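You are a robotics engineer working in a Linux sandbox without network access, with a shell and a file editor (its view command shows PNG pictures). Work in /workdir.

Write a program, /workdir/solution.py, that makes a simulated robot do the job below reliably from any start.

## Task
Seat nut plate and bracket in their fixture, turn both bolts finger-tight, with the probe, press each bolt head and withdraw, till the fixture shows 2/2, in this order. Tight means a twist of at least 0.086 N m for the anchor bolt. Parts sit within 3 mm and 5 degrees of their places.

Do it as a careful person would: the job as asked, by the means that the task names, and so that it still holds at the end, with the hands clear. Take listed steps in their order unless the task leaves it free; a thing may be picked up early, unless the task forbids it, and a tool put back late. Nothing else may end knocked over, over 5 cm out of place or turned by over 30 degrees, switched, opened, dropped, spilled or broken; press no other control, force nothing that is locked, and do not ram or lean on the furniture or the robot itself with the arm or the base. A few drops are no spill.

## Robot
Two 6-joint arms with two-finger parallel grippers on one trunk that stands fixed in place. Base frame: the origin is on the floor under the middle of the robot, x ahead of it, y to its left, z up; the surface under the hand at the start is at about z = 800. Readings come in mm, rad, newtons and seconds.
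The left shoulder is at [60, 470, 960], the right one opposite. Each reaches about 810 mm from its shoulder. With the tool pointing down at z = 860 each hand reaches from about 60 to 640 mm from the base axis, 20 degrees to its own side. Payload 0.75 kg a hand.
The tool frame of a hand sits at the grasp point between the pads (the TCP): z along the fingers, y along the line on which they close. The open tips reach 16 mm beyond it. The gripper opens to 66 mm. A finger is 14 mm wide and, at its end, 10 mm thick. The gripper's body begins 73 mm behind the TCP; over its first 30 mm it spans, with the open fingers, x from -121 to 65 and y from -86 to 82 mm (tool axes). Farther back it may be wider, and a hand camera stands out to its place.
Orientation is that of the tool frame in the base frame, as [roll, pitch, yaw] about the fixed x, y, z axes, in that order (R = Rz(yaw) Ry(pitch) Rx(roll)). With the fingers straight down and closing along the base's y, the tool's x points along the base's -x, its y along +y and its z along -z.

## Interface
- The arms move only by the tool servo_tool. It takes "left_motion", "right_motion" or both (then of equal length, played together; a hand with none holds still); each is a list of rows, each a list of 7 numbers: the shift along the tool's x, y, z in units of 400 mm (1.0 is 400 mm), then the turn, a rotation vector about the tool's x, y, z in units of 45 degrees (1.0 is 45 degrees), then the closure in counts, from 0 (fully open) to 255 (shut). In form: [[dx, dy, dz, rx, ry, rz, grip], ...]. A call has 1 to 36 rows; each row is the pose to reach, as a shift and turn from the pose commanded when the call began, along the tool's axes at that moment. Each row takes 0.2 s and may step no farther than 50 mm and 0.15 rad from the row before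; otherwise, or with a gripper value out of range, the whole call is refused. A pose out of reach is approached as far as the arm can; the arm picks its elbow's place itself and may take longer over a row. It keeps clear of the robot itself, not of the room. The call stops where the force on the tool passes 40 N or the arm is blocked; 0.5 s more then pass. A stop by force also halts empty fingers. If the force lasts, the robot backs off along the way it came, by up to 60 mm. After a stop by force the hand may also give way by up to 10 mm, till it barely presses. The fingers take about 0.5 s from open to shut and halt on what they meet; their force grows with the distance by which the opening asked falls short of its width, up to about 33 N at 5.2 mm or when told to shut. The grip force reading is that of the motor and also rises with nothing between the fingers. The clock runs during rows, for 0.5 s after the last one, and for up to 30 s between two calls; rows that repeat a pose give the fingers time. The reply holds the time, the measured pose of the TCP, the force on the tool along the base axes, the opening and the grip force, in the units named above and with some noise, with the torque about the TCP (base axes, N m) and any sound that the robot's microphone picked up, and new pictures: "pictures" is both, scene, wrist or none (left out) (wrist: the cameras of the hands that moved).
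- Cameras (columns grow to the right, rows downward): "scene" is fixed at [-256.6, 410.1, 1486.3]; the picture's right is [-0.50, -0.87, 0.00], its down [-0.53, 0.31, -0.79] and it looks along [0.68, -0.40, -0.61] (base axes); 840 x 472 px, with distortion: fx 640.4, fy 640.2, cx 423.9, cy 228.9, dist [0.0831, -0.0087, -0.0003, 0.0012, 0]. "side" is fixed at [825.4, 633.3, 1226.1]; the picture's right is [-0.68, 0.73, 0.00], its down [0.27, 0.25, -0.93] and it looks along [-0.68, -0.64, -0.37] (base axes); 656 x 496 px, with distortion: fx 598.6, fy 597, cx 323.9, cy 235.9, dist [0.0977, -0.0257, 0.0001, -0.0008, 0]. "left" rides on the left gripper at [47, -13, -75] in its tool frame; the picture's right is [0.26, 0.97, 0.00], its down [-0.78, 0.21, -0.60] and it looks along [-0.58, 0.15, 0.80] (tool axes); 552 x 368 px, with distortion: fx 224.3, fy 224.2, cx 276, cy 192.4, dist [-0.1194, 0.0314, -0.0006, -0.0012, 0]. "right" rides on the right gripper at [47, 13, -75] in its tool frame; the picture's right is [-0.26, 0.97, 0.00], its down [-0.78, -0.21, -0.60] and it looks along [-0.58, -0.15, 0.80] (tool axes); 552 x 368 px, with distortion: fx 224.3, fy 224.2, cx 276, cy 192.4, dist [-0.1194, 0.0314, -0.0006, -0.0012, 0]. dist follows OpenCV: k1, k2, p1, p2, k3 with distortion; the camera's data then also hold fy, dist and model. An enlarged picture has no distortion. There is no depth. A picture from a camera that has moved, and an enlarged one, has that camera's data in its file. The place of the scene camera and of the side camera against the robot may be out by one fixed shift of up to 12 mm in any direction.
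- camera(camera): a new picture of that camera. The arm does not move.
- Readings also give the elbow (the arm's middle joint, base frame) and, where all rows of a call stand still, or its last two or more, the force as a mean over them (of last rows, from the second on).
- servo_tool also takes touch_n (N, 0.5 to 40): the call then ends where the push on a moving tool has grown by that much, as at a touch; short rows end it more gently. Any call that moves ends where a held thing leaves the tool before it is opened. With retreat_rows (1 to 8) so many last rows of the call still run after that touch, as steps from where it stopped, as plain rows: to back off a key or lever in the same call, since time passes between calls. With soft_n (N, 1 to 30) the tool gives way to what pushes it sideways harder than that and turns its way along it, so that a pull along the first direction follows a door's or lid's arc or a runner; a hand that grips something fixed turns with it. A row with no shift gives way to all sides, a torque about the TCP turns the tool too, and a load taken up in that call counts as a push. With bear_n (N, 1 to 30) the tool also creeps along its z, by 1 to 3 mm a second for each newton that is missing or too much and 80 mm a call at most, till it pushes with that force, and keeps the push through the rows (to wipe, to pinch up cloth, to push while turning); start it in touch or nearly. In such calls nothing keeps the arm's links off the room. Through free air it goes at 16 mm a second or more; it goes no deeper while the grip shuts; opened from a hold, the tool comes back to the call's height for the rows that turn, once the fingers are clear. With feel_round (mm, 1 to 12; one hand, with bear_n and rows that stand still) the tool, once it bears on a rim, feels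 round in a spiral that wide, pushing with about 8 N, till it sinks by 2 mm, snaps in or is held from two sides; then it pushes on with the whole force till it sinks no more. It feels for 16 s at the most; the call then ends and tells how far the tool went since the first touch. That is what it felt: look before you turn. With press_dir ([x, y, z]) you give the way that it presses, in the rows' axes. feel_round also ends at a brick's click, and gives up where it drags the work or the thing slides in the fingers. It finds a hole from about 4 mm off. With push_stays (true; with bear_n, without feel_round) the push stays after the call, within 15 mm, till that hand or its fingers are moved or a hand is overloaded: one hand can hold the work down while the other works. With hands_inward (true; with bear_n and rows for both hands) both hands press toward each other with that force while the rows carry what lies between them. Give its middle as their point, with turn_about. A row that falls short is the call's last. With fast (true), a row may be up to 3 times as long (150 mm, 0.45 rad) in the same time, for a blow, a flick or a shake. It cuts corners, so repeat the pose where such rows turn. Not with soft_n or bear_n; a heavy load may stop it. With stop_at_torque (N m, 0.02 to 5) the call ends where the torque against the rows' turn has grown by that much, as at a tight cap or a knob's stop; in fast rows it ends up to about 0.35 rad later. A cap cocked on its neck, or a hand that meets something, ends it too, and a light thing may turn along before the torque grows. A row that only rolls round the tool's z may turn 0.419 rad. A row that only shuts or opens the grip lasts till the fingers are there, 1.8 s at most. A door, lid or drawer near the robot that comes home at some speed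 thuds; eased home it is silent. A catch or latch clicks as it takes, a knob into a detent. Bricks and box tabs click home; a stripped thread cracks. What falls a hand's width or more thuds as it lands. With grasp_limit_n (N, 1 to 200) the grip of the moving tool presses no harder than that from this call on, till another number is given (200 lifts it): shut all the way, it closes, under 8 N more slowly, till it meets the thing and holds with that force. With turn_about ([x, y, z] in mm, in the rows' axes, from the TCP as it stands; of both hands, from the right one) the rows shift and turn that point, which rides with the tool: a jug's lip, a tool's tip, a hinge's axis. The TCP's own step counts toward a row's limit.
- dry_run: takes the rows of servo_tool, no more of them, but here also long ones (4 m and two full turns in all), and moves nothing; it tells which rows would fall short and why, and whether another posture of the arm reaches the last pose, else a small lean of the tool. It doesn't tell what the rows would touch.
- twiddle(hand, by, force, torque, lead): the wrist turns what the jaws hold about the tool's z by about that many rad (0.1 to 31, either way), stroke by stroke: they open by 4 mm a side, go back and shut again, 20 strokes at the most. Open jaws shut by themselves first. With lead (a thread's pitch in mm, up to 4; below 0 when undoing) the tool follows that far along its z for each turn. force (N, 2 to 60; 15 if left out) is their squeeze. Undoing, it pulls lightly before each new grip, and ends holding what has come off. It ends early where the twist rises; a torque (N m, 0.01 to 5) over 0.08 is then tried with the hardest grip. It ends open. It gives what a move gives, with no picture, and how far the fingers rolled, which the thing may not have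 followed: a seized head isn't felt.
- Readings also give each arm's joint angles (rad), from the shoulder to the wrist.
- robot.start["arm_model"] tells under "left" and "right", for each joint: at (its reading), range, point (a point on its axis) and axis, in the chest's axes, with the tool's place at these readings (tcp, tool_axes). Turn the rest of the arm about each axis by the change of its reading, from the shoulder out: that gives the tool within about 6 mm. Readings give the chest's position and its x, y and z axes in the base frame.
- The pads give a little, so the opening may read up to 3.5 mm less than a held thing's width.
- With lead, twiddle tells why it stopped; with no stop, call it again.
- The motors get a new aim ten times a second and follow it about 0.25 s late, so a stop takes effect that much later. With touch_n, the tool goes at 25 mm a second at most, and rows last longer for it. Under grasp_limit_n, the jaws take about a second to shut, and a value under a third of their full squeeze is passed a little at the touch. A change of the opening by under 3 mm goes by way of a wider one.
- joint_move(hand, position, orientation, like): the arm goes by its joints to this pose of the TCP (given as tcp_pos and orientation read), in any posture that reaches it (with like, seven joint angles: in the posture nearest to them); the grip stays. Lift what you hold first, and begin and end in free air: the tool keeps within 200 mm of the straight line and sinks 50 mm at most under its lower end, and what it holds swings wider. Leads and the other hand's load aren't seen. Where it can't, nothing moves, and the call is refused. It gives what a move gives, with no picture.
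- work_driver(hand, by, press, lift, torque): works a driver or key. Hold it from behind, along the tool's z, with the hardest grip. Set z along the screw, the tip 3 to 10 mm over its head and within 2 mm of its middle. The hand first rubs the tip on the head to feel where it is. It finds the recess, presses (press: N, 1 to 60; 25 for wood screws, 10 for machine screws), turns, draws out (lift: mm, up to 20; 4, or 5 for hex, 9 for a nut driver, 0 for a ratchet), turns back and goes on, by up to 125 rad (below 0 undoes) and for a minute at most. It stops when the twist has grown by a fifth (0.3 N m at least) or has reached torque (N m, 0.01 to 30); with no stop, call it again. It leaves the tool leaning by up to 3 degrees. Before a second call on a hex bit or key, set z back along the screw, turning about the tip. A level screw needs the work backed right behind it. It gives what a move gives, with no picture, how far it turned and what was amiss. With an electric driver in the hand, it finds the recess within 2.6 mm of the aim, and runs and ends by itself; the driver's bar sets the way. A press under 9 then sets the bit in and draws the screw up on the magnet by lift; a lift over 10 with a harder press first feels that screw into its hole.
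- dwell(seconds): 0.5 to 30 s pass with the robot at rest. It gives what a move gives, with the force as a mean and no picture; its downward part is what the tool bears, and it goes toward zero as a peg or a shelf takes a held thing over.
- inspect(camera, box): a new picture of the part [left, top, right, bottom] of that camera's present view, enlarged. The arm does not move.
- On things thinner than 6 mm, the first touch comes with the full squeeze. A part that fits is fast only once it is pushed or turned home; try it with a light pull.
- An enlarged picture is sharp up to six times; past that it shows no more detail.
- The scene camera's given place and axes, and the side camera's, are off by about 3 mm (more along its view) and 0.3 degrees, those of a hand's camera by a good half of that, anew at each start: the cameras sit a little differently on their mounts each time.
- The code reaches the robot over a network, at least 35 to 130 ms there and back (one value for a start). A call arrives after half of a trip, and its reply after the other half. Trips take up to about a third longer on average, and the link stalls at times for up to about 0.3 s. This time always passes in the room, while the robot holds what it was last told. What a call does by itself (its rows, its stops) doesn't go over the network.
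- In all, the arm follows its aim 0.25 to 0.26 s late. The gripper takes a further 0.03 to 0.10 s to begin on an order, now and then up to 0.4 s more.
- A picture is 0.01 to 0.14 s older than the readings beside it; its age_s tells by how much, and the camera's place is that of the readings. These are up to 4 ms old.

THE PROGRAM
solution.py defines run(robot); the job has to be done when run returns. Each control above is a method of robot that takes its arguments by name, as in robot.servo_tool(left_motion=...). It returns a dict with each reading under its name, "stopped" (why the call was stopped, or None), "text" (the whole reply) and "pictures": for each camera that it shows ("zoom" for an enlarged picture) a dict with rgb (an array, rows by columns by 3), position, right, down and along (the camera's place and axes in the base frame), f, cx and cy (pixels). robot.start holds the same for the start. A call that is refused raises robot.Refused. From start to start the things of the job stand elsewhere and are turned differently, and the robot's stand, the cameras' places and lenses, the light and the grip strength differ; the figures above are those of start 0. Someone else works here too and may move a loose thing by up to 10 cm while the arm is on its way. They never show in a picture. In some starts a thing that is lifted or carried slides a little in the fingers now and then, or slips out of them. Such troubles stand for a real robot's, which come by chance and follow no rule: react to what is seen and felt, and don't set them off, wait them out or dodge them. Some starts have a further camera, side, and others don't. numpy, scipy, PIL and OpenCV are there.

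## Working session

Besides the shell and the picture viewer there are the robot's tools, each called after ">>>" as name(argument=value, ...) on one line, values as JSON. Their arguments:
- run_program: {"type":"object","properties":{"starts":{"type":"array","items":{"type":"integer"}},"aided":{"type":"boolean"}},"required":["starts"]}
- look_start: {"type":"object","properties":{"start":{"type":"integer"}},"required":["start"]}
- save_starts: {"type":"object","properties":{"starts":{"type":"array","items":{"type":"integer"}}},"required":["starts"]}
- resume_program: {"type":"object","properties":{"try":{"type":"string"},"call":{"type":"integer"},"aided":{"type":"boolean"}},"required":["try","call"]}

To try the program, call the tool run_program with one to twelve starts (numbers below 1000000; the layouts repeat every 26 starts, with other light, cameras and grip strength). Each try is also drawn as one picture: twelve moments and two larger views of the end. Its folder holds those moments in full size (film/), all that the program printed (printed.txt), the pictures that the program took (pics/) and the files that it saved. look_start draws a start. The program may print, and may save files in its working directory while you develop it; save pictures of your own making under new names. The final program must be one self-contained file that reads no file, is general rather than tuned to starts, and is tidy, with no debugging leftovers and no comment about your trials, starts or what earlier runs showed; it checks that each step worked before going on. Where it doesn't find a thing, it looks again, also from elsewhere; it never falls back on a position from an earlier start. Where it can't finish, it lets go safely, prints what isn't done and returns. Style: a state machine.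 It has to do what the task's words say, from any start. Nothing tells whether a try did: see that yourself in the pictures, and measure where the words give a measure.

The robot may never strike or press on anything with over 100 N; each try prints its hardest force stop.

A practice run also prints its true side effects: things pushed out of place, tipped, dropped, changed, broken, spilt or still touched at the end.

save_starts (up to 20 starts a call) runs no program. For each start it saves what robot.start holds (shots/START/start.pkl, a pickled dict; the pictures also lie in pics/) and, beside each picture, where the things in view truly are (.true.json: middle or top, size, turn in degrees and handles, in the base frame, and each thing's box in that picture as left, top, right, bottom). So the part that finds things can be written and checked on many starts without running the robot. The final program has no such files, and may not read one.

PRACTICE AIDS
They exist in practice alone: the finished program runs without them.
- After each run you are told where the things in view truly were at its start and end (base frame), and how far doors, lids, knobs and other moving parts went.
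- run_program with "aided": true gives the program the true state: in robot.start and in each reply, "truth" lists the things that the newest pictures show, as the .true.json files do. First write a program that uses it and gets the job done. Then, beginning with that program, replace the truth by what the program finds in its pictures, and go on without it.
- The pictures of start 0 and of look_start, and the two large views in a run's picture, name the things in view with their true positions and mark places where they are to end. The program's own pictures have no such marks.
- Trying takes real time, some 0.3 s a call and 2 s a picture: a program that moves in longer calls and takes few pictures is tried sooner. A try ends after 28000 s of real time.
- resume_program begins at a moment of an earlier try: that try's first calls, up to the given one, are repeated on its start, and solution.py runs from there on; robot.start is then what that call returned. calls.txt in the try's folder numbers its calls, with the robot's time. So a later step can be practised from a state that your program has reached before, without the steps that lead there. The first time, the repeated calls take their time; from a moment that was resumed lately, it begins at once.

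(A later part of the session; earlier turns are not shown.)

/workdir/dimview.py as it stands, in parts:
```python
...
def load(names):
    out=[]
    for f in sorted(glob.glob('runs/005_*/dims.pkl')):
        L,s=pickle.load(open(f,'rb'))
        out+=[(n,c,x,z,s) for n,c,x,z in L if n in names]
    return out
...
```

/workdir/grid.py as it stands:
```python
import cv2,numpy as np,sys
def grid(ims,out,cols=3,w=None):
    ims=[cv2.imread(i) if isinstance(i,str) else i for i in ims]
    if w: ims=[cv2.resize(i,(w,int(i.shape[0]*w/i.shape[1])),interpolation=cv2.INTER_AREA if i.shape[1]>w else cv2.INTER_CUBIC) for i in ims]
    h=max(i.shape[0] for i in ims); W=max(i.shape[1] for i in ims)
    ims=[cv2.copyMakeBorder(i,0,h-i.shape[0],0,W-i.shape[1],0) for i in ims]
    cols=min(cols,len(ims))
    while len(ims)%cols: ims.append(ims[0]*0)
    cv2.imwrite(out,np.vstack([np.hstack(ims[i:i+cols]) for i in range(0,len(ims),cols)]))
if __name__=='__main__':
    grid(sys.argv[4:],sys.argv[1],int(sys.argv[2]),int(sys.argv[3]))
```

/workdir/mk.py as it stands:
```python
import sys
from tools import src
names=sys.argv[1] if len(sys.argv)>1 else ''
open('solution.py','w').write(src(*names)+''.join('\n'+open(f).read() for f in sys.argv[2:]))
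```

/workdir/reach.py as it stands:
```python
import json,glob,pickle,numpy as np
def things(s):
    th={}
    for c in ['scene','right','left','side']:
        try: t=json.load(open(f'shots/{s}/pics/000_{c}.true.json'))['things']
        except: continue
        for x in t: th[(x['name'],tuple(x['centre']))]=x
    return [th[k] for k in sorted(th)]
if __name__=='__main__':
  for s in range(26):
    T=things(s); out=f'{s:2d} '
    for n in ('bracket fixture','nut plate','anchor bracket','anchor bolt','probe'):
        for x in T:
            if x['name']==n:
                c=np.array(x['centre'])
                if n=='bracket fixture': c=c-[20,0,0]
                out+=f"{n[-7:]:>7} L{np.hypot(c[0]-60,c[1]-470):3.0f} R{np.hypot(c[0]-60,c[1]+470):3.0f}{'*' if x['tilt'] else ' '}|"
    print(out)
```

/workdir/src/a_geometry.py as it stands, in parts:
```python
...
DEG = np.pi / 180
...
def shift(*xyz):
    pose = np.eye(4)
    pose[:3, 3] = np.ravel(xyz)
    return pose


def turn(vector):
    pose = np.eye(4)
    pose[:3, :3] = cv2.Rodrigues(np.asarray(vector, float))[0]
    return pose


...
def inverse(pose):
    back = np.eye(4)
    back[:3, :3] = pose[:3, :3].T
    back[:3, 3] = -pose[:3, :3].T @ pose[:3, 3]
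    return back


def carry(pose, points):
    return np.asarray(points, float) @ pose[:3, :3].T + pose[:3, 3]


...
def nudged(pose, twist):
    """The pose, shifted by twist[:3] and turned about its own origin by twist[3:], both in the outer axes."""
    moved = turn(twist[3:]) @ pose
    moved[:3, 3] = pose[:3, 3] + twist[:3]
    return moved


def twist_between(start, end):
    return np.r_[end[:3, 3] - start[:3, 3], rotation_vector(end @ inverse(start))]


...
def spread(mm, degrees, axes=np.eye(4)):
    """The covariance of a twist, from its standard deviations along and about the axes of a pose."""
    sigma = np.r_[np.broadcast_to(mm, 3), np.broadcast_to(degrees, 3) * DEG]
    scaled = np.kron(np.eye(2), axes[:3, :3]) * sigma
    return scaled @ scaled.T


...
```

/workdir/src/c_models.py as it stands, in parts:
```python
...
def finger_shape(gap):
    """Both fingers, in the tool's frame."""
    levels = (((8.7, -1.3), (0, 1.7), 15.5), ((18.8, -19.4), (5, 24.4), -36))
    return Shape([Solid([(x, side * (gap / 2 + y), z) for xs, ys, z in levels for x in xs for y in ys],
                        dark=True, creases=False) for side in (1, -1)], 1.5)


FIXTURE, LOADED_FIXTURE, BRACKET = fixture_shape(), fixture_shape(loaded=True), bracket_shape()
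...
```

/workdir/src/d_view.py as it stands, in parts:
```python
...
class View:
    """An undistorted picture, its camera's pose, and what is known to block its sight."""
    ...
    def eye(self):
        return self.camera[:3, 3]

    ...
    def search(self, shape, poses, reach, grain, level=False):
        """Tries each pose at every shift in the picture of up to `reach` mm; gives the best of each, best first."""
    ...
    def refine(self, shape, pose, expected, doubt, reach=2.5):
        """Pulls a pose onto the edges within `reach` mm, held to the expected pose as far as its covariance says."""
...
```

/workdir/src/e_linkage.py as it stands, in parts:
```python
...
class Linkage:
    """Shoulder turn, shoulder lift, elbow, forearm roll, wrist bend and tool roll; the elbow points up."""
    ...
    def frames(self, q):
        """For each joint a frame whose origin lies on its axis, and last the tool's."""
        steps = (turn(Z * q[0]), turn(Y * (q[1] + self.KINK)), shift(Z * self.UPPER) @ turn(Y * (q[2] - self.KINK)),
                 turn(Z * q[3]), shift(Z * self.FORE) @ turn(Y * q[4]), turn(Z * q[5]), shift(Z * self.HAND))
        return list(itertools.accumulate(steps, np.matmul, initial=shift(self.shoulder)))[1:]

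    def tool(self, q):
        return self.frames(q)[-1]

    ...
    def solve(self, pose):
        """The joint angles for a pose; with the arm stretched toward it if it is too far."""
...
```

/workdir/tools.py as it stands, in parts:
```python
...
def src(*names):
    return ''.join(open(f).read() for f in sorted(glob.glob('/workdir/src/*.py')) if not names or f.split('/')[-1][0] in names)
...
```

```bash
cd /workdir && cat > t3.py <<'E'
from tools import *
exec(src(*'abcde'))
np.set_printoptions(linewidth=200,suppress=True)
for s in (4,15):
    D=pickle.load(open(f'runs/007_start{s}/log.pkl','rb')); log=D['log']; h=log[-1]['h']; L=Linkage(D['start'],h)
    print(s,h)
    for j in range(6):
        rows=[l for l in log if l['tag']==f'j{j}']
        e=np.array([L.solve(l['cmd'])-L.solve(l['read']) for l in rows])*1000
        print(j,e[:,j].round(0).astype(int))
    if s==4:
      prev=None
      for l in log:
        if l['tag'] in('near','creep') :
            c=L.solve(l['cmd']); 
            if prev is not None: print(l['tag'],((c-prev)*1000).round(0),((c-L.solve(l['read']))*1000).round(1))
            prev=c
E
python t3.py
```

```text
4 left
0 [ 6  5  5  6  7  6  2  0  1  1  1 -2 -2 -2 -1 -3 -1 -1  3  3  4  1  2  3]
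1 [ -7  -2   2   6   9  13   8   3  -1  -4  -8 -12 -15 -19 -23 -26 -30 -29 -24 -21 -17 -11  -8  -4]
2 [ -1   0   0  -2  -2   1  -3  -7  -7 -11  -5  -6  -9  -9  -7  -7 -12 -11  -4  -4   0  -1   2  -1]
3 [ 1  6  4  4  2  0 -3 -9 -8 -7 -8 -8 -7 -9 -8 -8 -1 -7  1  1 -2  6  6  3]
4 [  9  10   5   7  11  15   3   2  -4  -2  -2  -5 -10   3  -3  -7 -10  -9   3  10   9   6   4   5]
5 [ 8  5 12 10 -2  2  0 -2 -2 -2 -3 -3 -1  0 -4 -3 -1 -5  4  8  4  9 10  5]
creep [0. 0. 0. 0. 0. 0.] [ 0.1 -8.5  9.7 -3.3 -8.2  0.4]
creep [0. 0. 0. 0. 0. 0.] [ 0.3 -8.5  9.3 -3.3 -7.9  0.6]
creep [0. 0. 0. 0. 0. 0.] [ 0.3 -8.2  8.4 -3.3 -7.3  0.7]
near [ 34.  25. -32. -84.  83.   3.] [  5.2   4.6  -3.2 -10.    4.    0.7]
near [  0. -28.   0.   1. -88.   5.] [  4.1 -24.4  -0.9  -5.1 -10.6   4.5]
near [-36.  -2.  31.   2.  88. -19.] [ -3.5 -26.1   6.7  -3.1   5.8  -0.6]
near [ 5. 29.  9. 89.  3. 14.] [1.5 4.6 4.  2.3 2.9 1.7]
creep [0. 0. 0. 0. 0. 0.] [ 1.8  3.9  3.5 -1.1  2.5  2.3]
creep [0. 0. 0. 0. 0. 0.] [ 1.7  4.4  2.1 -1.1  3.5  2.3]
creep [0. 0. 0. 0. 0. 0.] [ 2.1  3.3  3.  -2.1  1.9  3. ]
near [ 26.   4. -45. -83. -10.  -5.] [  4.6   7.6 -10.5  -7.9  -0.9  -4. ]
near [-27.  -1.  -0.  -2.  -3.  95.] [-3.8  4.2 -8.3 -3.1  0.8  7.3]
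near [ 25.  -3.   3.  75. -85. -10.] [ 7.2  1.1 -3.1  4.5 -9.4 -0.8]
near [-25. -25.   1. -68.   8.  19.] [  0.6 -24.1  -1.8  -7.2  -0.6   7.1]
creep [0. 0. 0. 0. 0. 0.] [  1.7 -24.   -1.   -5.2  -0.4   7.5]
creep [0. 0. 0. 0. 0. 0.] [  1.3 -22.9  -1.8  -3.9   0.9   6.6]
creep [0. 0. 0. 0. 0. 0.] [  1.4 -22.9  -1.   -3.9   0.1   6.8]
near [ -6.  -0.  -7. -11.   8.  -4.] [  0.4 -23.2  -5.2  -4.4  -3.1   3.7]
near [  2.  -3.  43.  12. -12. -94.] [  2.7 -25.1   9.7  -0.8  -3.4  -3.7]
near [ 30.  32. -39.  77.  86.   6.] [ 7.8  5.9 -9.   5.8  4.   8.7]
near [  5.   4.  40. -76. -79.  83.] [  8.2   7.5   6.9 -10.   -5.4  12. ]
creep [0. 0. 0. 0. 0. 0.] [ 8.   7.2  5.2 -7.9 -2.3 10.9]
creep [0. 0. 0. 0. 0. 0.] [ 7.1  6.5  5.5 -6.1 -3.1  9.3]
creep [0. 0. 0. 0. 0. 0.] [ 6.9  6.8  4.4 -6.1 -2.2  9.1]
near [-32.  -5.  -1.  -5.   6.  13.] [ 0.7  1.9  3.2 -3.3  2.7  7.6]
near [  -6.    4.    4.   73.   72. -104.] [2.  4.7 7.9 2.3 0.1 0.7]
near [  4.  -1.  -6. -84.  -1.   2.] [  6.4   3.8  -0.  -11.5  -1.4   5.7]
15 right
0 [ 0  4  0  0  3  5  1 -1  0 -2 -5 -4 -3 -1 -2 -4 -2  0  5  5  4  7  8  5]
1 [ -2   2   6  10   8  11   8   3  -2  -6 -11 -14 -18 -21 -21 -25 -24 -24 -20 -15 -10  -6  -2   1]
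2 [  2   0   3   0   5  -1  -5  -8  -8 -10  -7  -7  -7 -11  -8  -6  -6  -7  -3   2   5   8   6   5]
3 [ 8  8  8  9  7  8  0  3 -2  1  6 -2  2  5 -3  2  5 -1  7 10  4 10 10  2]
4 [  1   3   4   9  14   8  -1  -3  -1 -10  -2   2  -5  -1 -10  -5   0  -8   2   3   3   7  11   4]
5 [  6   3   3   7  -1   4  -2   1  -4  -6  -7  -6 -11   3  -1 -10   4  -2   4   3   4   5   4   2]
```

```bash
cd /workdir && cat > t4.py <<'E'
from tools import *
exec(src(*'abcde'))
np.set_printoptions(linewidth=200,suppress=True)
out={}
for s in (4,9,15,20,21,22):
    D=pickle.load(open(f'runs/007_start{s}/log.pkl','rb')); log=D['log']; h=log[-1]['h']; L=Linkage(D['start'],h); F=D['F']; res=[]
    if s in(15,20): F=shift(.5,0,0)@F
    fl=[l for l in log if 'fingers' in l][0]
    v=View(fl['fingers']); v.camera=inverse(fl['read'])@v.camera; S=finger_shape(66)
    f=v.search(S,[np.eye(4)],6,.4)[0]; f=v.refine(S,f.pose,np.eye(4),spread(3,.2),3); fing=f.pose
    for i,l in enumerate(log):
        if 'pic' not in l: continue
        v=View(l['pic'],blockers=[(S,l['read']@fing,2)])
        f=v.search(FIXTURE,[F@turn(Z*a*DEG) for a in (-6,-3,0,3,6)],30,2.)[0]
        f=v.refine(FIXTURE,f.pose,F,spread(20,6),6); f=v.refine(FIXTURE,f.pose,F,spread(20,6),2.5); f=v.refine(FIXTURE,f.pose,F,spread(20,6),1.5)
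        res.append(dict(tag=l['tag'],q=L.solve(l['read']),c=L.solve(l['cmd']),read=l['read'],cam=v.camera,fit=f.pose,info=f.information,support=f.support,seen=f.seen,qprev=L.solve(log[i-1]['read'])))
    out[s]=dict(res=res,F=F,h=h,start=D['start'],fing=fing)
    print(s,twist_between(np.eye(4),fing).round(2),np.round([r['support'] for r in res],2))
pickle.dump(out,open('v/armfit.pkl','wb'))
E
time python t4.py
```

```text
4 [-1.45  1.44  0.71  0.   -0.   -0.  ] [0.75 0.72 0.76 0.78 0.75 0.75 0.75 0.73 0.74 0.7  0.72 0.77 0.75 0.8  0.73 0.7  0.77 0.72 0.73 0.73 0.72 0.73 0.78 0.78 0.79 0.76 0.76 0.77 0.79 0.78 0.78 0.78 0.76 0.77 0.78 0.77 0.74 0.75]
9 [ 1.61 -1.19 -0.09 -0.    0.    0.  ] [0.75 0.7  0.76 0.76 0.77 0.78 0.68 0.72 0.75 0.7  0.7  0.73 0.76 0.8  0.71 0.69 0.76 0.69 0.69 0.73 0.67 0.68 0.71 0.72 0.74 0.73 0.71 0.72 0.72 0.75 0.72 0.71 0.73 0.71 0.71 0.73 0.72 0.75]
15 [ 1.06  1.23 -0.5  -0.   -0.    0.  ] [0.74 0.82 0.77 0.81 0.76 0.79 0.73 0.73 0.75 0.75 0.76 0.75 0.76 0.76 0.78 0.72 0.75 0.77 0.75 0.77 0.73 0.79 0.79 0.77 0.76 0.78 0.76 0.76 0.78 0.78 0.77 0.77 0.79 0.77 0.77 0.77 0.78 0.76]
20 [-0.74  0.99  0.94  0.   -0.   -0.  ] [0.68 0.78 0.72 0.76 0.66 0.71 0.67 0.66 0.68 0.69 0.74 0.72 0.71 0.68 0.77 0.68 0.7  0.69 0.68 0.68 0.67 0.75 0.74 0.73 0.7  0.73 0.71 0.71 0.73 0.74 0.72 0.71 0.74 0.73 0.71 0.73 0.73 0.72]
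21 [ 0.5  -0.73 -0.01 -0.   -0.    0.  ] [0.77 0.77 0.77 0.79 0.78 0.76 0.73 0.74 0.73 0.69 0.74 0.77 0.76 0.8  0.75 0.76 0.77 0.77 0.74 0.75 0.71 0.71 0.79 0.79 0.8  0.77 0.76 0.79 0.78 0.79 0.77 0.77 0.8  0.78 0.8  0.78 0.75 0.75]
22 [ 0.48  0.21 -1.04 -0.    0.    0.  ] [0.74 0.74 0.73 0.78 0.74 0.75 0.72 0.74 0.7  0.71 0.71 0.76 0.75 0.79 0.7  0.76 0.74 0.73 0.74 0.68 0.69 0.75 0.77 0.74 0.74 0.77 0.76 0.75 0.75 0.76 0.76 0.77 0.75 0.77 0.77 0.77 0.76 0.74]
real	1m6.472s
user	1m6.153s
sys	0m0.500s
```

```bash
cd /workdir && cat > t5.py <<'E'
from tools import *
exec(src(*'abcde'))
from scipy.optimize import least_squares
np.set_printoptions(linewidth=220,suppress=True)
out=pickle.load(open('v/armfit.pkl','rb'))
def torque(L,q):
    fr=L.frames(q); axes=np.array([j[:3,c] for j,c in zip(fr,(2,1,1,2,1,2))])
    masses=[((fr[1][:3,3]*.3+fr[2][:3,3]*.7),.8,1),((fr[2][:3,3]*.65+fr[4][:3,3]*.35),.32,2),((fr[2][:3,3]*.1+fr[4][:3,3]*.9),.42,3),(carry(fr[6],[0,0,-150]),.12,4),(carry(fr[6],[-10,0,-95]),.6,5)]
    return np.array([sum(np.cross(p-fr[j][:3,3],[0,0,-9.81*m/1000])@axes[j] for p,m,k in masses if k>=j) for j in range(6)])
for s,D in out.items():
    L=Linkage(D['start'],D['h']); F=D['F']; res=D['res']
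    for r in res:
        r['tau']=torque(L,r['q']); r['W']=np.linalg.cholesky(r['info']+np.eye(6)*1e-6).T
        r['dir']=np.clip((r['q']-r['qprev'])/.01,-1,1)
    def model(x,r,mode):
        q=r['q']+x[:6]
        if 'g' in mode: q=q+x[12:18]*r['tau']
        if 'b' in mode: q=q+x[18:24]*r['dir']
        if 's' in mode: q=q+x[24:30]*(r['q']-res[-1]['q'])
        return L.tool(q)@nudged(np.eye(4),x[6:12])
    def resid(x,mode,raw=False):
        o=[]
        for r in res:
            T=model(x,r,mode); seen=T@inverse(r['read'])@r['fit']; e=twist_between(nudged(F,np.r_[x[30:32],0,0,0,0]),seen)
            o.append(twist_between(T,nudged(F,np.r_[x[30:32],0,0,0,0])@inverse(r['fit'])@r['read']) if raw else r['W']@e)
        if raw: return np.array(o)
        return np.r_[np.concatenate(o),x/np.r_[[.03]*6,[2]*3,[.005]*3,[.01]*6,[.01]*6,[.02]*6,.5,.5]]
    print(s,D['h'],'tau',np.ptp([r['tau'] for r in res],axis=0).round(2),res[-1]['tau'].round(2))
    for mode in ('','g','gb','gbs'):
        x=least_squares(resid,np.zeros(32),args=(mode,),x_scale=np.r_[[.03]*6,[2]*3,[.005]*3,[.01]*18,1,1],max_nfev=6).x
        e=resid(x,mode,True); e[:,3:]/=DEG
        print(' ',mode.ljust(3),'chi %.2f'%np.sqrt((resid(x,mode)**2).mean()),'far',e[:22].std(0).round(2),'near',e[22:].std(0).round(2),e[22:].mean(0).round(1)[:3])
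        if mode in('gb',): print('     off',(x[:6]/DEG).round(2),'mount',x[6:9].round(1),(x[9:12]/DEG).round(2),'fing',D['fing'][:3,3].round(1),'\n     g',(x[12:18]/DEG).round(2),'back',(x[18:24]/DEG).round(2))
E
time python t5.py
```

```text
4 left tau [0.   3.27 0.46 0.45 0.37 0.02] [ 0.    6.66  3.27 -0.03 -0.02  0.  ]
      chi 1.24 far [0.85 1.04 0.6  0.26 0.27 0.08] near [0.29 0.26 0.25 0.1  0.17 0.07] [ 0.2 -0.2 -0.2]
  g   chi 1.10 far [0.87 1.05 0.61 0.26 0.27 0.08] near [0.28 0.29 0.25 0.09 0.17 0.06] [ 0.  -0.1 -0.2]
  gb  chi 1.07 far [0.87 1.05 0.62 0.26 0.27 0.08] near [0.31 0.29 0.26 0.1  0.17 0.07] [ 0.  -0.1 -0.2]
     off [-0.5  -0.13  1.06  1.13 -1.66  0.63] mount [ 0.9 -1.  -0.1] [-0.16  0.01  0.02] fing [-1.5  1.4  0.7] 
     g [-0.   -0.   -0.28  0.09  0.11 -0.03] back [ 0.01  0.01  0.01  0.   -0.01  0.01]
  gbs chi 0.98 far [0.87 1.05 0.63 0.26 0.27 0.08] near [0.29 0.29 0.25 0.09 0.17 0.07] [ 0.1 -0.1 -0.1]
9 left tau [0.   3.29 0.45 0.45 0.37 0.02] [ 0.    6.66  3.28 -0.02 -0.02  0.  ]
      chi 1.50 far [0.74 0.74 0.64 0.24 0.22 0.07] near [0.33 0.33 0.54 0.11 0.35 0.08] [ 0.8 -0.1  0.2]
  g   chi 1.31 far [0.76 0.65 0.63 0.21 0.24 0.07] near [0.32 0.33 0.53 0.1  0.36 0.08] [0.6 0.1 0.1]
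  gb  chi 1.23 far [0.81 0.68 0.64 0.2  0.24 0.06] near [0.39 0.32 0.54 0.1  0.35 0.09] [0.5 0.1 0.1]
     off [ 0.93  0.9   0.17 -2.34  2.72  5.4 ] mount [-2.7  1.7 -1.6] [0.02 0.35 0.15] fing [ 1.6 -1.2 -0.1] 
     g [ 0.   -0.08 -0.26 -0.76 -0.39 -0.06] back [-0.01 -0.   -0.01 -0.02 -0.02 -0.03]
  gbs chi 1.17 far [0.81 0.7  0.65 0.2  0.24 0.07] near [0.39 0.33 0.56 0.1  0.35 0.08] [0.4 0.1 0.1]
15 right tau [0.   4.29 0.62 0.42 0.44 0.03] [0.   5.7  3.27 0.06 0.05 0.  ]
      chi 2.31 far [0.85 0.9  0.82 0.25 0.2  0.11] near [0.47 0.54 0.35 0.11 0.24 0.11] [ 0.8 -0.3  0. ]
  g   chi 2.27 far [0.78 0.91 0.86 0.24 0.18 0.11] near [0.47 0.55 0.35 0.11 0.25 0.11] [ 0.7 -0.4 -0. ]
  gb  chi 2.00 far [0.74 0.96 0.78 0.23 0.18 0.11] near [0.35 0.43 0.31 0.09 0.23 0.1 ] [ 0.7 -0.4  0. ]
     off [-1.43  1.   -0.99  3.6   2.39 -0.93] mount [-0.5  0.  -0.3] [-0.19 -0.02 -0.03] fing [ 1.1  1.2 -0.5] 
     g [-0.   -0.07 -0.09 -0.65 -0.14 -0.05] back [-0.02 -0.02 -0.04 -0.04 -0.04 -0.02]
  gbs chi 1.95 far [0.84 0.88 0.78 0.21 0.19 0.12] near [0.36 0.42 0.33 0.09 0.22 0.1 ] [ 0.7 -0.3  0.1]
20 right tau [0.   4.3  0.61 0.42 0.44 0.03] [0.   5.71 3.27 0.07 0.05 0.  ]
      chi 1.25 far [0.73 0.81 0.79 0.22 0.25 0.07] near [0.19 0.22 0.21 0.11 0.13 0.07] [-0.   0.3 -0.5]
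  g   chi 1.15 far [0.7  0.8  0.77 0.22 0.25 0.08] near [0.19 0.21 0.21 0.11 0.13 0.07] [-0.2  0.2 -0.6]
  gb  chi 1.13 far [0.68 0.8  0.76 0.22 0.25 0.08] near [0.19 0.22 0.2  0.11 0.13 0.07] [-0.2  0.2 -0.6]
     off [-1.1   0.06  0.57  3.4  -0.3  -0.78] mount [ 1.1 -1.7 -1.4] [-0.02  0.16 -0.02] fing [-0.7  1.   0.9] 
     g [-0.   -0.02 -0.19  0.03  0.21 -0.15] back [-0.01 -0.01 -0.01  0.   -0.01  0.01]
  gbs chi 1.03 far [0.76 0.72 0.75 0.2  0.26 0.08] near [0.19 0.22 0.21 0.11 0.13 0.07] [-0.2  0.2 -0.4]
21 left tau [0.   3.28 0.46 0.46 0.37 0.02] [ 0.    6.66  3.28 -0.02 -0.01  0.  ]
      chi 1.19 far [0.88 1.06 0.77 0.3  0.31 0.07] near [0.18 0.23 0.15 0.06 0.12 0.04] [ 0.1 -0.3 -0.3]
  g   chi 1.04 far [0.91 1.01 0.76 0.29 0.31 0.07] near [0.18 0.23 0.15 0.06 0.13 0.04] [-0.2 -0.2 -0.4]
  gb  chi 0.99 far [0.95 1.03 0.78 0.28 0.32 0.07] near [0.17 0.23 0.16 0.06 0.12 0.04] [-0.2 -0.2 -0.4]
     off [ 0.03  0.66  0.41 -0.13  0.28  0.55] mount [-2.   1.1 -0.8] [-0.01  0.27  0.02] fing [ 0.5 -0.7 -0. ] 
     g [-0.   -0.06 -0.23 -0.5  -0.17 -0.07] back [-0.01 -0.    0.   -0.01 -0.02 -0.02]
  gbs chi 0.91 far [0.95 1.07 0.79 0.29 0.31 0.08] near [0.15 0.22 0.15 0.06 0.12 0.04] [-0.2 -0.2 -0.2]
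22 left tau [0.   2.34 0.52 0.46 0.37 0.03] [ 0.    5.88  3.19 -0.02 -0.01  0.  ]
      chi 2.26 far [0.73 1.16 0.52 0.3  0.23 0.09] near [0.56 0.62 0.51 0.16 0.09 0.12] [-0.1 -0.1 -0.7]
  g   chi 2.12 far [0.7  1.22 0.67 0.32 0.23 0.09] near [0.54 0.63 0.51 0.16 0.09 0.12] [-0.4 -0.  -0.8]
  gb  chi 1.67 far [0.81 1.22 0.64 0.3  0.26 0.09] near [0.33 0.46 0.32 0.14 0.08 0.1 ] [-0.4 -0.2 -0.7]
     off [ 0.16  0.14 -0.18 -0.5  -0.34 -2.66] mount [-1.2 -0.5  0.7] [ 0.23  0.07 -0.07] fing [ 0.5  0.2 -1. ] 
     g [-0.    0.02 -0.08 -0.59 -0.36  0.32] back [-0.05 -0.05 -0.05 -0.08 -0.03 -0.05]
  gbs chi 1.61 far [0.78 1.23 0.62 0.31 0.24 0.12] near [0.32 0.45 0.32 0.14 0.08 0.11] [-0.4 -0.2 -0.7]
real	1m46.045s
user	1m46.109s
sys	0m0.092s
```

```bash
cd /workdir && cat > t3.py <<'E'
from tools import *
exec(src(*'abcde'))
np.set_printoptions(linewidth=200,suppress=True)
for s in (4,9,15,20,21,22):
    D=pickle.load(open(f'runs/007_start{s}/log.pkl','rb')); log=D['log']; h=log[-1]['h']; L=Linkage(D['start'],h)
    o=[];o2=[]
    for j in range(6):
        rows=[l for l in log if l['tag']==f'j{j}']
        e=np.array([L.solve(l['cmd'])-L.solve(l['read']) for l in rows])[:,j]*1000
        up=np.r_[e[3:6],e[21:]]; dn=e[12:18]
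        o.append('%4.1f/%4.1f(%.1f)'%((up.mean()-dn.mean())/2,(up.mean()+dn.mean())/2,np.r_[up-up.mean(),dn-dn.mean()].std()))
    print(s,h[0],'small',*o)
    for tag in('near','far'):
      o=[]
      I=[i for i,l in enumerate(log) if l['tag']==tag]
      dq=np.array([L.solve(log[i]['read'])-L.solve(log[i-1]['read']) for i in I]); e=np.array([L.solve(log[i]['cmd'])-L.solve(log[i]['read']) for i in I])*1000
      for j in range(6):
        up=e[dq[:,j]>.006,j]; dn=e[dq[:,j]<-.006,j]
        if len(up) and len(dn): o.append('%4.1f/%4.1f(%.1f)'%((up.mean()-dn.mean())/2,(up.mean()+dn.mean())/2,np.r_[up-up.mean(),dn-dn.mean()].std()))
        else: o.append(' '*14)
      print('    ',tag.ljust(5),*o)
D=pickle.load(open(f'runs/007_start21/log.pkl','rb')); log=D['log']; L=Linkage(D['start'],'left')
rows=[l for l in log if l['tag'] in('j4',)]
for l in rows: print(((L.solve(l['read'])-L.solve(rows[0]['read']))*1000).round(1),((L.solve(l['cmd'])-L.solve(rows[0]['cmd']))*1000).round(1)[4],np.round(np.subtract(l['q'],rows[0]['q'])*1000),l['F'],l['M'])
E
python t3.py
```

```text
4 l small  2.8/ 1.3(1.6) 12.4/-11.4(7.4)  4.4/-4.8(1.6)  4.9/-1.6(2.4)  7.0/ 0.9(4.2)  3.9/ 1.8(3.4)
     near   3.5/ 2.7(1.9)                 7.5/-0.1(2.6)  4.7/-2.4(2.8)  4.3/-2.0(3.2)  3.1/ 4.0(3.8)
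     far    2.8/ 1.6(1.7) 17.2/-10.6(4.1)  7.1/ 1.6(5.6)  1.7/-1.3(2.5)  2.8/-1.9(5.1)  4.5/ 0.5(2.7)
9 l small  4.1/-1.3(1.5) 13.3/-9.4(6.7)  7.6/-9.3(2.1)  4.4/-2.3(2.5)  7.6/ 2.7(2.6)  5.6/ 1.4(3.7)
     near   2.8/-0.4(1.5)                 8.0/ 2.1(3.0)  5.6/-1.6(2.4)  6.0/-2.0(3.9)  4.6/ 0.7(2.4)
     far    2.3/-0.2(2.0) 16.5/-8.2(3.6)  7.1/-0.6(4.8)  1.6/-1.5(2.8)  1.2/ 0.7(4.1)  3.6/ 0.3(3.1)
15 r small  3.4/ 1.3(2.1) 12.9/-9.3(4.9)  5.5/-1.9(2.6)  3.0/ 4.7(2.8)  6.8/ 2.0(3.2)  3.3/ 0.3(4.4)
     near   2.0/-3.8(1.8) 11.9/-10.2(0.0)  9.3/ 3.6(4.0)  4.5/ 3.9(3.1)  6.1/ 0.2(3.5)  2.7/-4.8(3.7)
     far    1.1/-1.4(2.7) 10.6/-4.9(6.3)  6.8/-1.0(4.5)  1.4/ 2.5(3.1)  3.0/-1.2(3.3)  3.9/-1.8(3.0)
20 r small  3.4/ 0.5(1.7) 13.2/-11.0(5.3)  4.1/-1.3(1.3)  4.2/ 8.6(2.9)  4.9/ 0.9(3.9)  4.6/-0.1(3.3)
     near   2.7/-1.2(1.3)                 6.1/ 1.4(1.2)  3.7/ 9.4(2.7)  6.8/-3.4(3.4)  2.4/-4.0(2.9)
     far    1.3/-3.8(2.3) 12.2/-6.2(6.6)  5.5/-1.7(3.7)  1.5/ 9.1(3.2)  2.9/ 0.7(3.2)  3.9/-3.8(3.0)
21 l small  3.0/-1.5(1.2) 11.9/-7.8(6.7)  8.2/-5.5(2.1)  4.1/-0.3(2.8)  7.4/ 2.9(2.3)  3.9/ 1.6(2.5)
     near   2.9/-1.7(0.8)                 8.3/ 2.5(2.9)  5.5/ 0.7(2.5)  7.9/-2.8(3.8)  4.4/-0.8(3.4)
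     far    2.0/-0.0(1.5) 16.9/-4.7(3.6)  9.6/-3.2(6.2)  1.2/ 0.2(2.4)  3.1/ 2.0(5.8)  3.9/ 0.0(2.3)
22 l small  3.4/-0.6(1.0) 12.7/-8.2(6.8)  4.4/-1.7(3.3)  3.0/ 0.0(1.7)  7.0/-2.6(3.7)  5.4/ 1.3(0.8)
     near   3.6/-0.7(1.9)                 8.5/-1.6(3.1)  4.1/-1.7(2.8)  5.1/-1.3(3.3)  5.6/ 0.3(2.3)
     far    2.0/ 0.2(2.4) 13.2/-7.9(3.8)  6.2/ 0.1(4.7)  2.0/-1.6(2.5)  2.5/-0.4(3.0)  3.0/-0.2(3.0)
[0. 0. 0. 0. 0. 0.] 0.0 [0. 0. 0. 0. 0. 0. 0.] [-5.6, 10.4, -2.9] [-0.38, -0.13, 0.01]
[ 0.  -0.1 -0.2  0.   0.3 -0. ] 8.0 [0. 0. 0. 0. 0. 0. 0.] [2.7, -4.2, 1.4] [-0.05, 0.05, 0.02]
[ 0.5 -0.5 -0.9 -0.5 10.   0.7] 16.0 [0. 0. 0. 0. 0. 7. 0.] [2.3, -3.1, -0.6] [-0.41, -0.16, 0.02]
[ 0.1  0.2 -0.9 -0.4 15.1  0.3] 24.0 [ 0.  0.  0.  0. -1. 14.  0.] [2.8, -4.4, -1.0] [-0.37, -0.15, 0.04]
[-0.1 -0.6  0.6 -0.1 22.5  0.2] 32.0 [ 0.  0.  0.  2. -1. 23.  0.] [2.0, -3.3, 0.1] [-0.33, -0.15, 0.04]
[ 0.1 -0.7  1.3 -1.5 30.9  1. ] 40.0 [ 0.  0.  0.  2. -1. 32.  0.] [1.3, -3.4, 0.0] [-0.37, -0.15, 0.03]
[-0.5 -1.1  2.1  0.5 31.8  0.7] 32.0 [ 0.  0.  0.  2. -1. 32.  0.] [1.4, -1.6, 1.2] [0.22, 0.23, 0.03]
[-0.1 -0.8  1.6 -1.5 30.8  0.8] 24.0 [ 0.  0.  0.  2.  0. 32.  0.] [-2.1, 2.8, 0.0] [0.39, 0.12, 0.04]
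[ 0.  -0.9  0.9  1.7 25.1  1.9] 16.0 [ 0.  0.  0.  2. -1. 25.  0.] [-1.6, 5.3, 0.0] [0.31, 0.29, 0.01]
[-1.9 -0.  -0.4  3.8 19.4 -2.1] 8.0 [ 1.  0.  0.  0. -5. 18.  2.] [-1.1, 1.9, 0.4] [0.3, 0.29, 0.03]
[-2.  -0.9 -0.4  4.1  3.6 -2.4] 0.0 [ 1.  0.  0.  0. -5.  2.  2.] [2.4, -3.7, 2.0] [0.38, 0.12, -0.02]
[-1.5 -1.5  0.6  1.8 -0.2  0.1] -8.0 [ 1.  0.  0.  0. -3.  0.  2.] [-2.2, 3.1, -0.5] [0.4, 0.13, -0.02]
[-1.8 -0.7 -0.7  3.5 -6.5 -1.9] -16.0 [ 1.  0.  0.  0. -5. -6.  2.] [-1.4, 4.1, -1.0] [0.3, 0.25, 0.01]
[ -2.2  -0.6  -1.3   5.1 -13.2  -0.9] -24.0 [  1.   0.   0.   0.  -5. -15.   2.] [-1.9, 4.0, 0.4] [0.32, 0.28, 0.05]
[ -3.4  -0.8  -0.8   4.1 -28.1  -2.6] -32.0 [  3.   0.   0.   0.  -5. -27.   3.] [0.8, -1.8, 1.1] [0.28, 0.21, 0.01]
[ -2.8  -0.3  -1.6   0.1 -33.9  -0.5] -40.0 [  3.   0.   0.   0.  -1. -34.   3.] [-1.1, 0.8, 0.4] [0.37, 0.13, 0.03]
[ -3.1  -0.1  -1.7  -0.3 -38.3  -1.6] -48.0 [  3.   0.   0.   0.  -1. -40.   3.] [-1.7, 2.0, 0.9] [0.33, 0.13, -0.03]
[ -3.2  -1.1  -0.5   2.8 -50.9  -1.9] -56.0 [  3.   0.   0.   0.  -3. -50.   3.] [-0.7, 0.1, 1.6] [0.27, 0.32, 0.03]
[ -3.6  -0.3  -1.8   0.8 -49.3   0.7] -48.0 [  3.   0.   0.   0.  -1. -52.   2.] [-3.9, 5.5, -1.6] [-0.31, -0.29, 0.01]
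[ -2.6  -0.4  -2.2  -0.9 -41.9   1.1] -40.0 [  1.   0.   0.  -1.   0. -43.   2.] [-3.3, 4.5, -1.3] [-0.34, -0.13, 0.08]
[ -3.1   0.4  -3.    0.2 -36.7   0.1] -32.0 [  1.   0.   0.  -1.   0. -38.   2.] [0.4, 1.1, -1.1] [-0.38, -0.13, 0.03]
[ -2.5  -0.5  -1.6  -0.4 -28.6   0.9] -24.0 [  1.   0.   0.  -1.   0. -29.   2.] [-0.5, 0.3, -0.4] [-0.38, -0.15, 0.05]
[ -3.1  -0.3  -1.9  -0.2 -22.6   0.2] -16.0 [  1.   0.   0.  -1.   0. -24.   2.] [-0.3, -1.5, -0.5] [-0.34, -0.12, 0.06]
[ -2.7  -0.   -2.5   0.7 -13.4   0.2] -8.0 [  1.   0.   0.  -1.   0. -15.   0.] [-0.3, 0.7, -0.7] [-0.37, -0.14, 0.05]
```

```bash
cd /workdir
python - <<'E'
import os; os.chdir('/workdir')
from reach import things
import numpy as np, collections
D=collections.defaultdict(list)
for s in range(26):
    T=things(s); c=np.array([x for x in T if x['name']=='bracket fixture'][0]['centre'])*[1,1,0]
    for x in T: D[x['name']].append((np.array(x['centre'])-c,x.get('size'),x.get('foot_top_z'),x.get('yaw')))
for k,v in D.items():
    P=np.array([a[0] for a in v]); print(k,len(v),P.min(0),P.max(0),v[0][1:])
E
python - <<'E'
import os; os.chdir('/workdir')
from tools import *
ims=[]
for s in (15,16,19,7): 
    for c in('scene','side'):
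        ims.append(pickle.load(open(f'shots/{s}/start.pkl','rb'))['pictures'][c]['rgb'][:472,:656,::-1] if c=='side' else pickle.load(open(f'shots/{s}/start.pkl','rb'))['pictures'][c]['rgb'][:472,92:748,::-1])
grid([np.ascontiguousarray(i) for i in ims],'v/a.png',4,480)
E
```

```text
anchor bolt 52 [-111. -312.  811.] [147. 150. 818.] ([22.0, 22.0, 26.0], [793.0, 830.0], 131.0)
anchor bracket 26 [-48. 158. 819.] [120. 353. 819.] ([170.0, 62.0, 38.0], [800.0, 838.0], -97.0)
bolt block 25 [ -53. -238.  811.] [ -43. -190.  811.] ([80.0, 32.0, 22.0], [800.0, 822.0], -90.0)
bracket fixture 26 [  0.   0. 844.] [  0.   0. 844.] ([210.0, 135.0, 88.0], [800.0, 888.0], -90.0)
left nest clamp 22 [247. 240. 882.] [248. 241. 882.] (None, None, None)
nut plate 26 [-113.  -87.  807.] [110. 323. 807.] ([100.0, 24.0, 14.0], [800.0, 814.0], -150.0)
probe 26 [ -96. -303.  876.] [139. 144. 890.] ([34.0, 34.0, 180.0], [800.0, 980.0], -64.0)
right bench drawer 21 [ 32. -40. 677.] [ 33. -40. 677.] (None, None, None)
right nest clamp 19 [ 247. -241.  882.] [ 248. -241.  882.] (None, None, None)
seat pan 15 [271.   0. 843.] [272.   0. 843.] ([486.0, 187.0, 36.0], [825.0, 861.0], -90.0)
shop rag 23 [  15. -432.  801.] [  16. -432.  801.] (None, None, None)
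alignment pin 37 [187. 310. 827.] [188. 345. 827.] ([22.0, 19.0, 54.0], [800.0, 854.0], -70.0)
flange bolt 18 [187. 425. 826.] [223. 470. 826.] ([18.0, 15.0, 34.0], [809.0, 843.0], -44.0)
battery charger 3 [ 302. -480.  823.] [ 303. -480.  823.] ([100.0, 150.0, 46.0], [800.0, 846.0], -90.0)
battery charger cord 2 [ 352. -515.  828.] [ 352. -515.  828.] (None, None, None)
battery charger plug 2 [ 382. -520.  940.] [ 382. -520.  940.] ([36.0, 40.0, 43.0], [920.0, 960.0], -90.0)
battery pack 2 [ 342. -370.  826.] [ 343. -370.  826.] ([50.0, 62.0, 52.0], [800.0, 852.0], -90.0)
```

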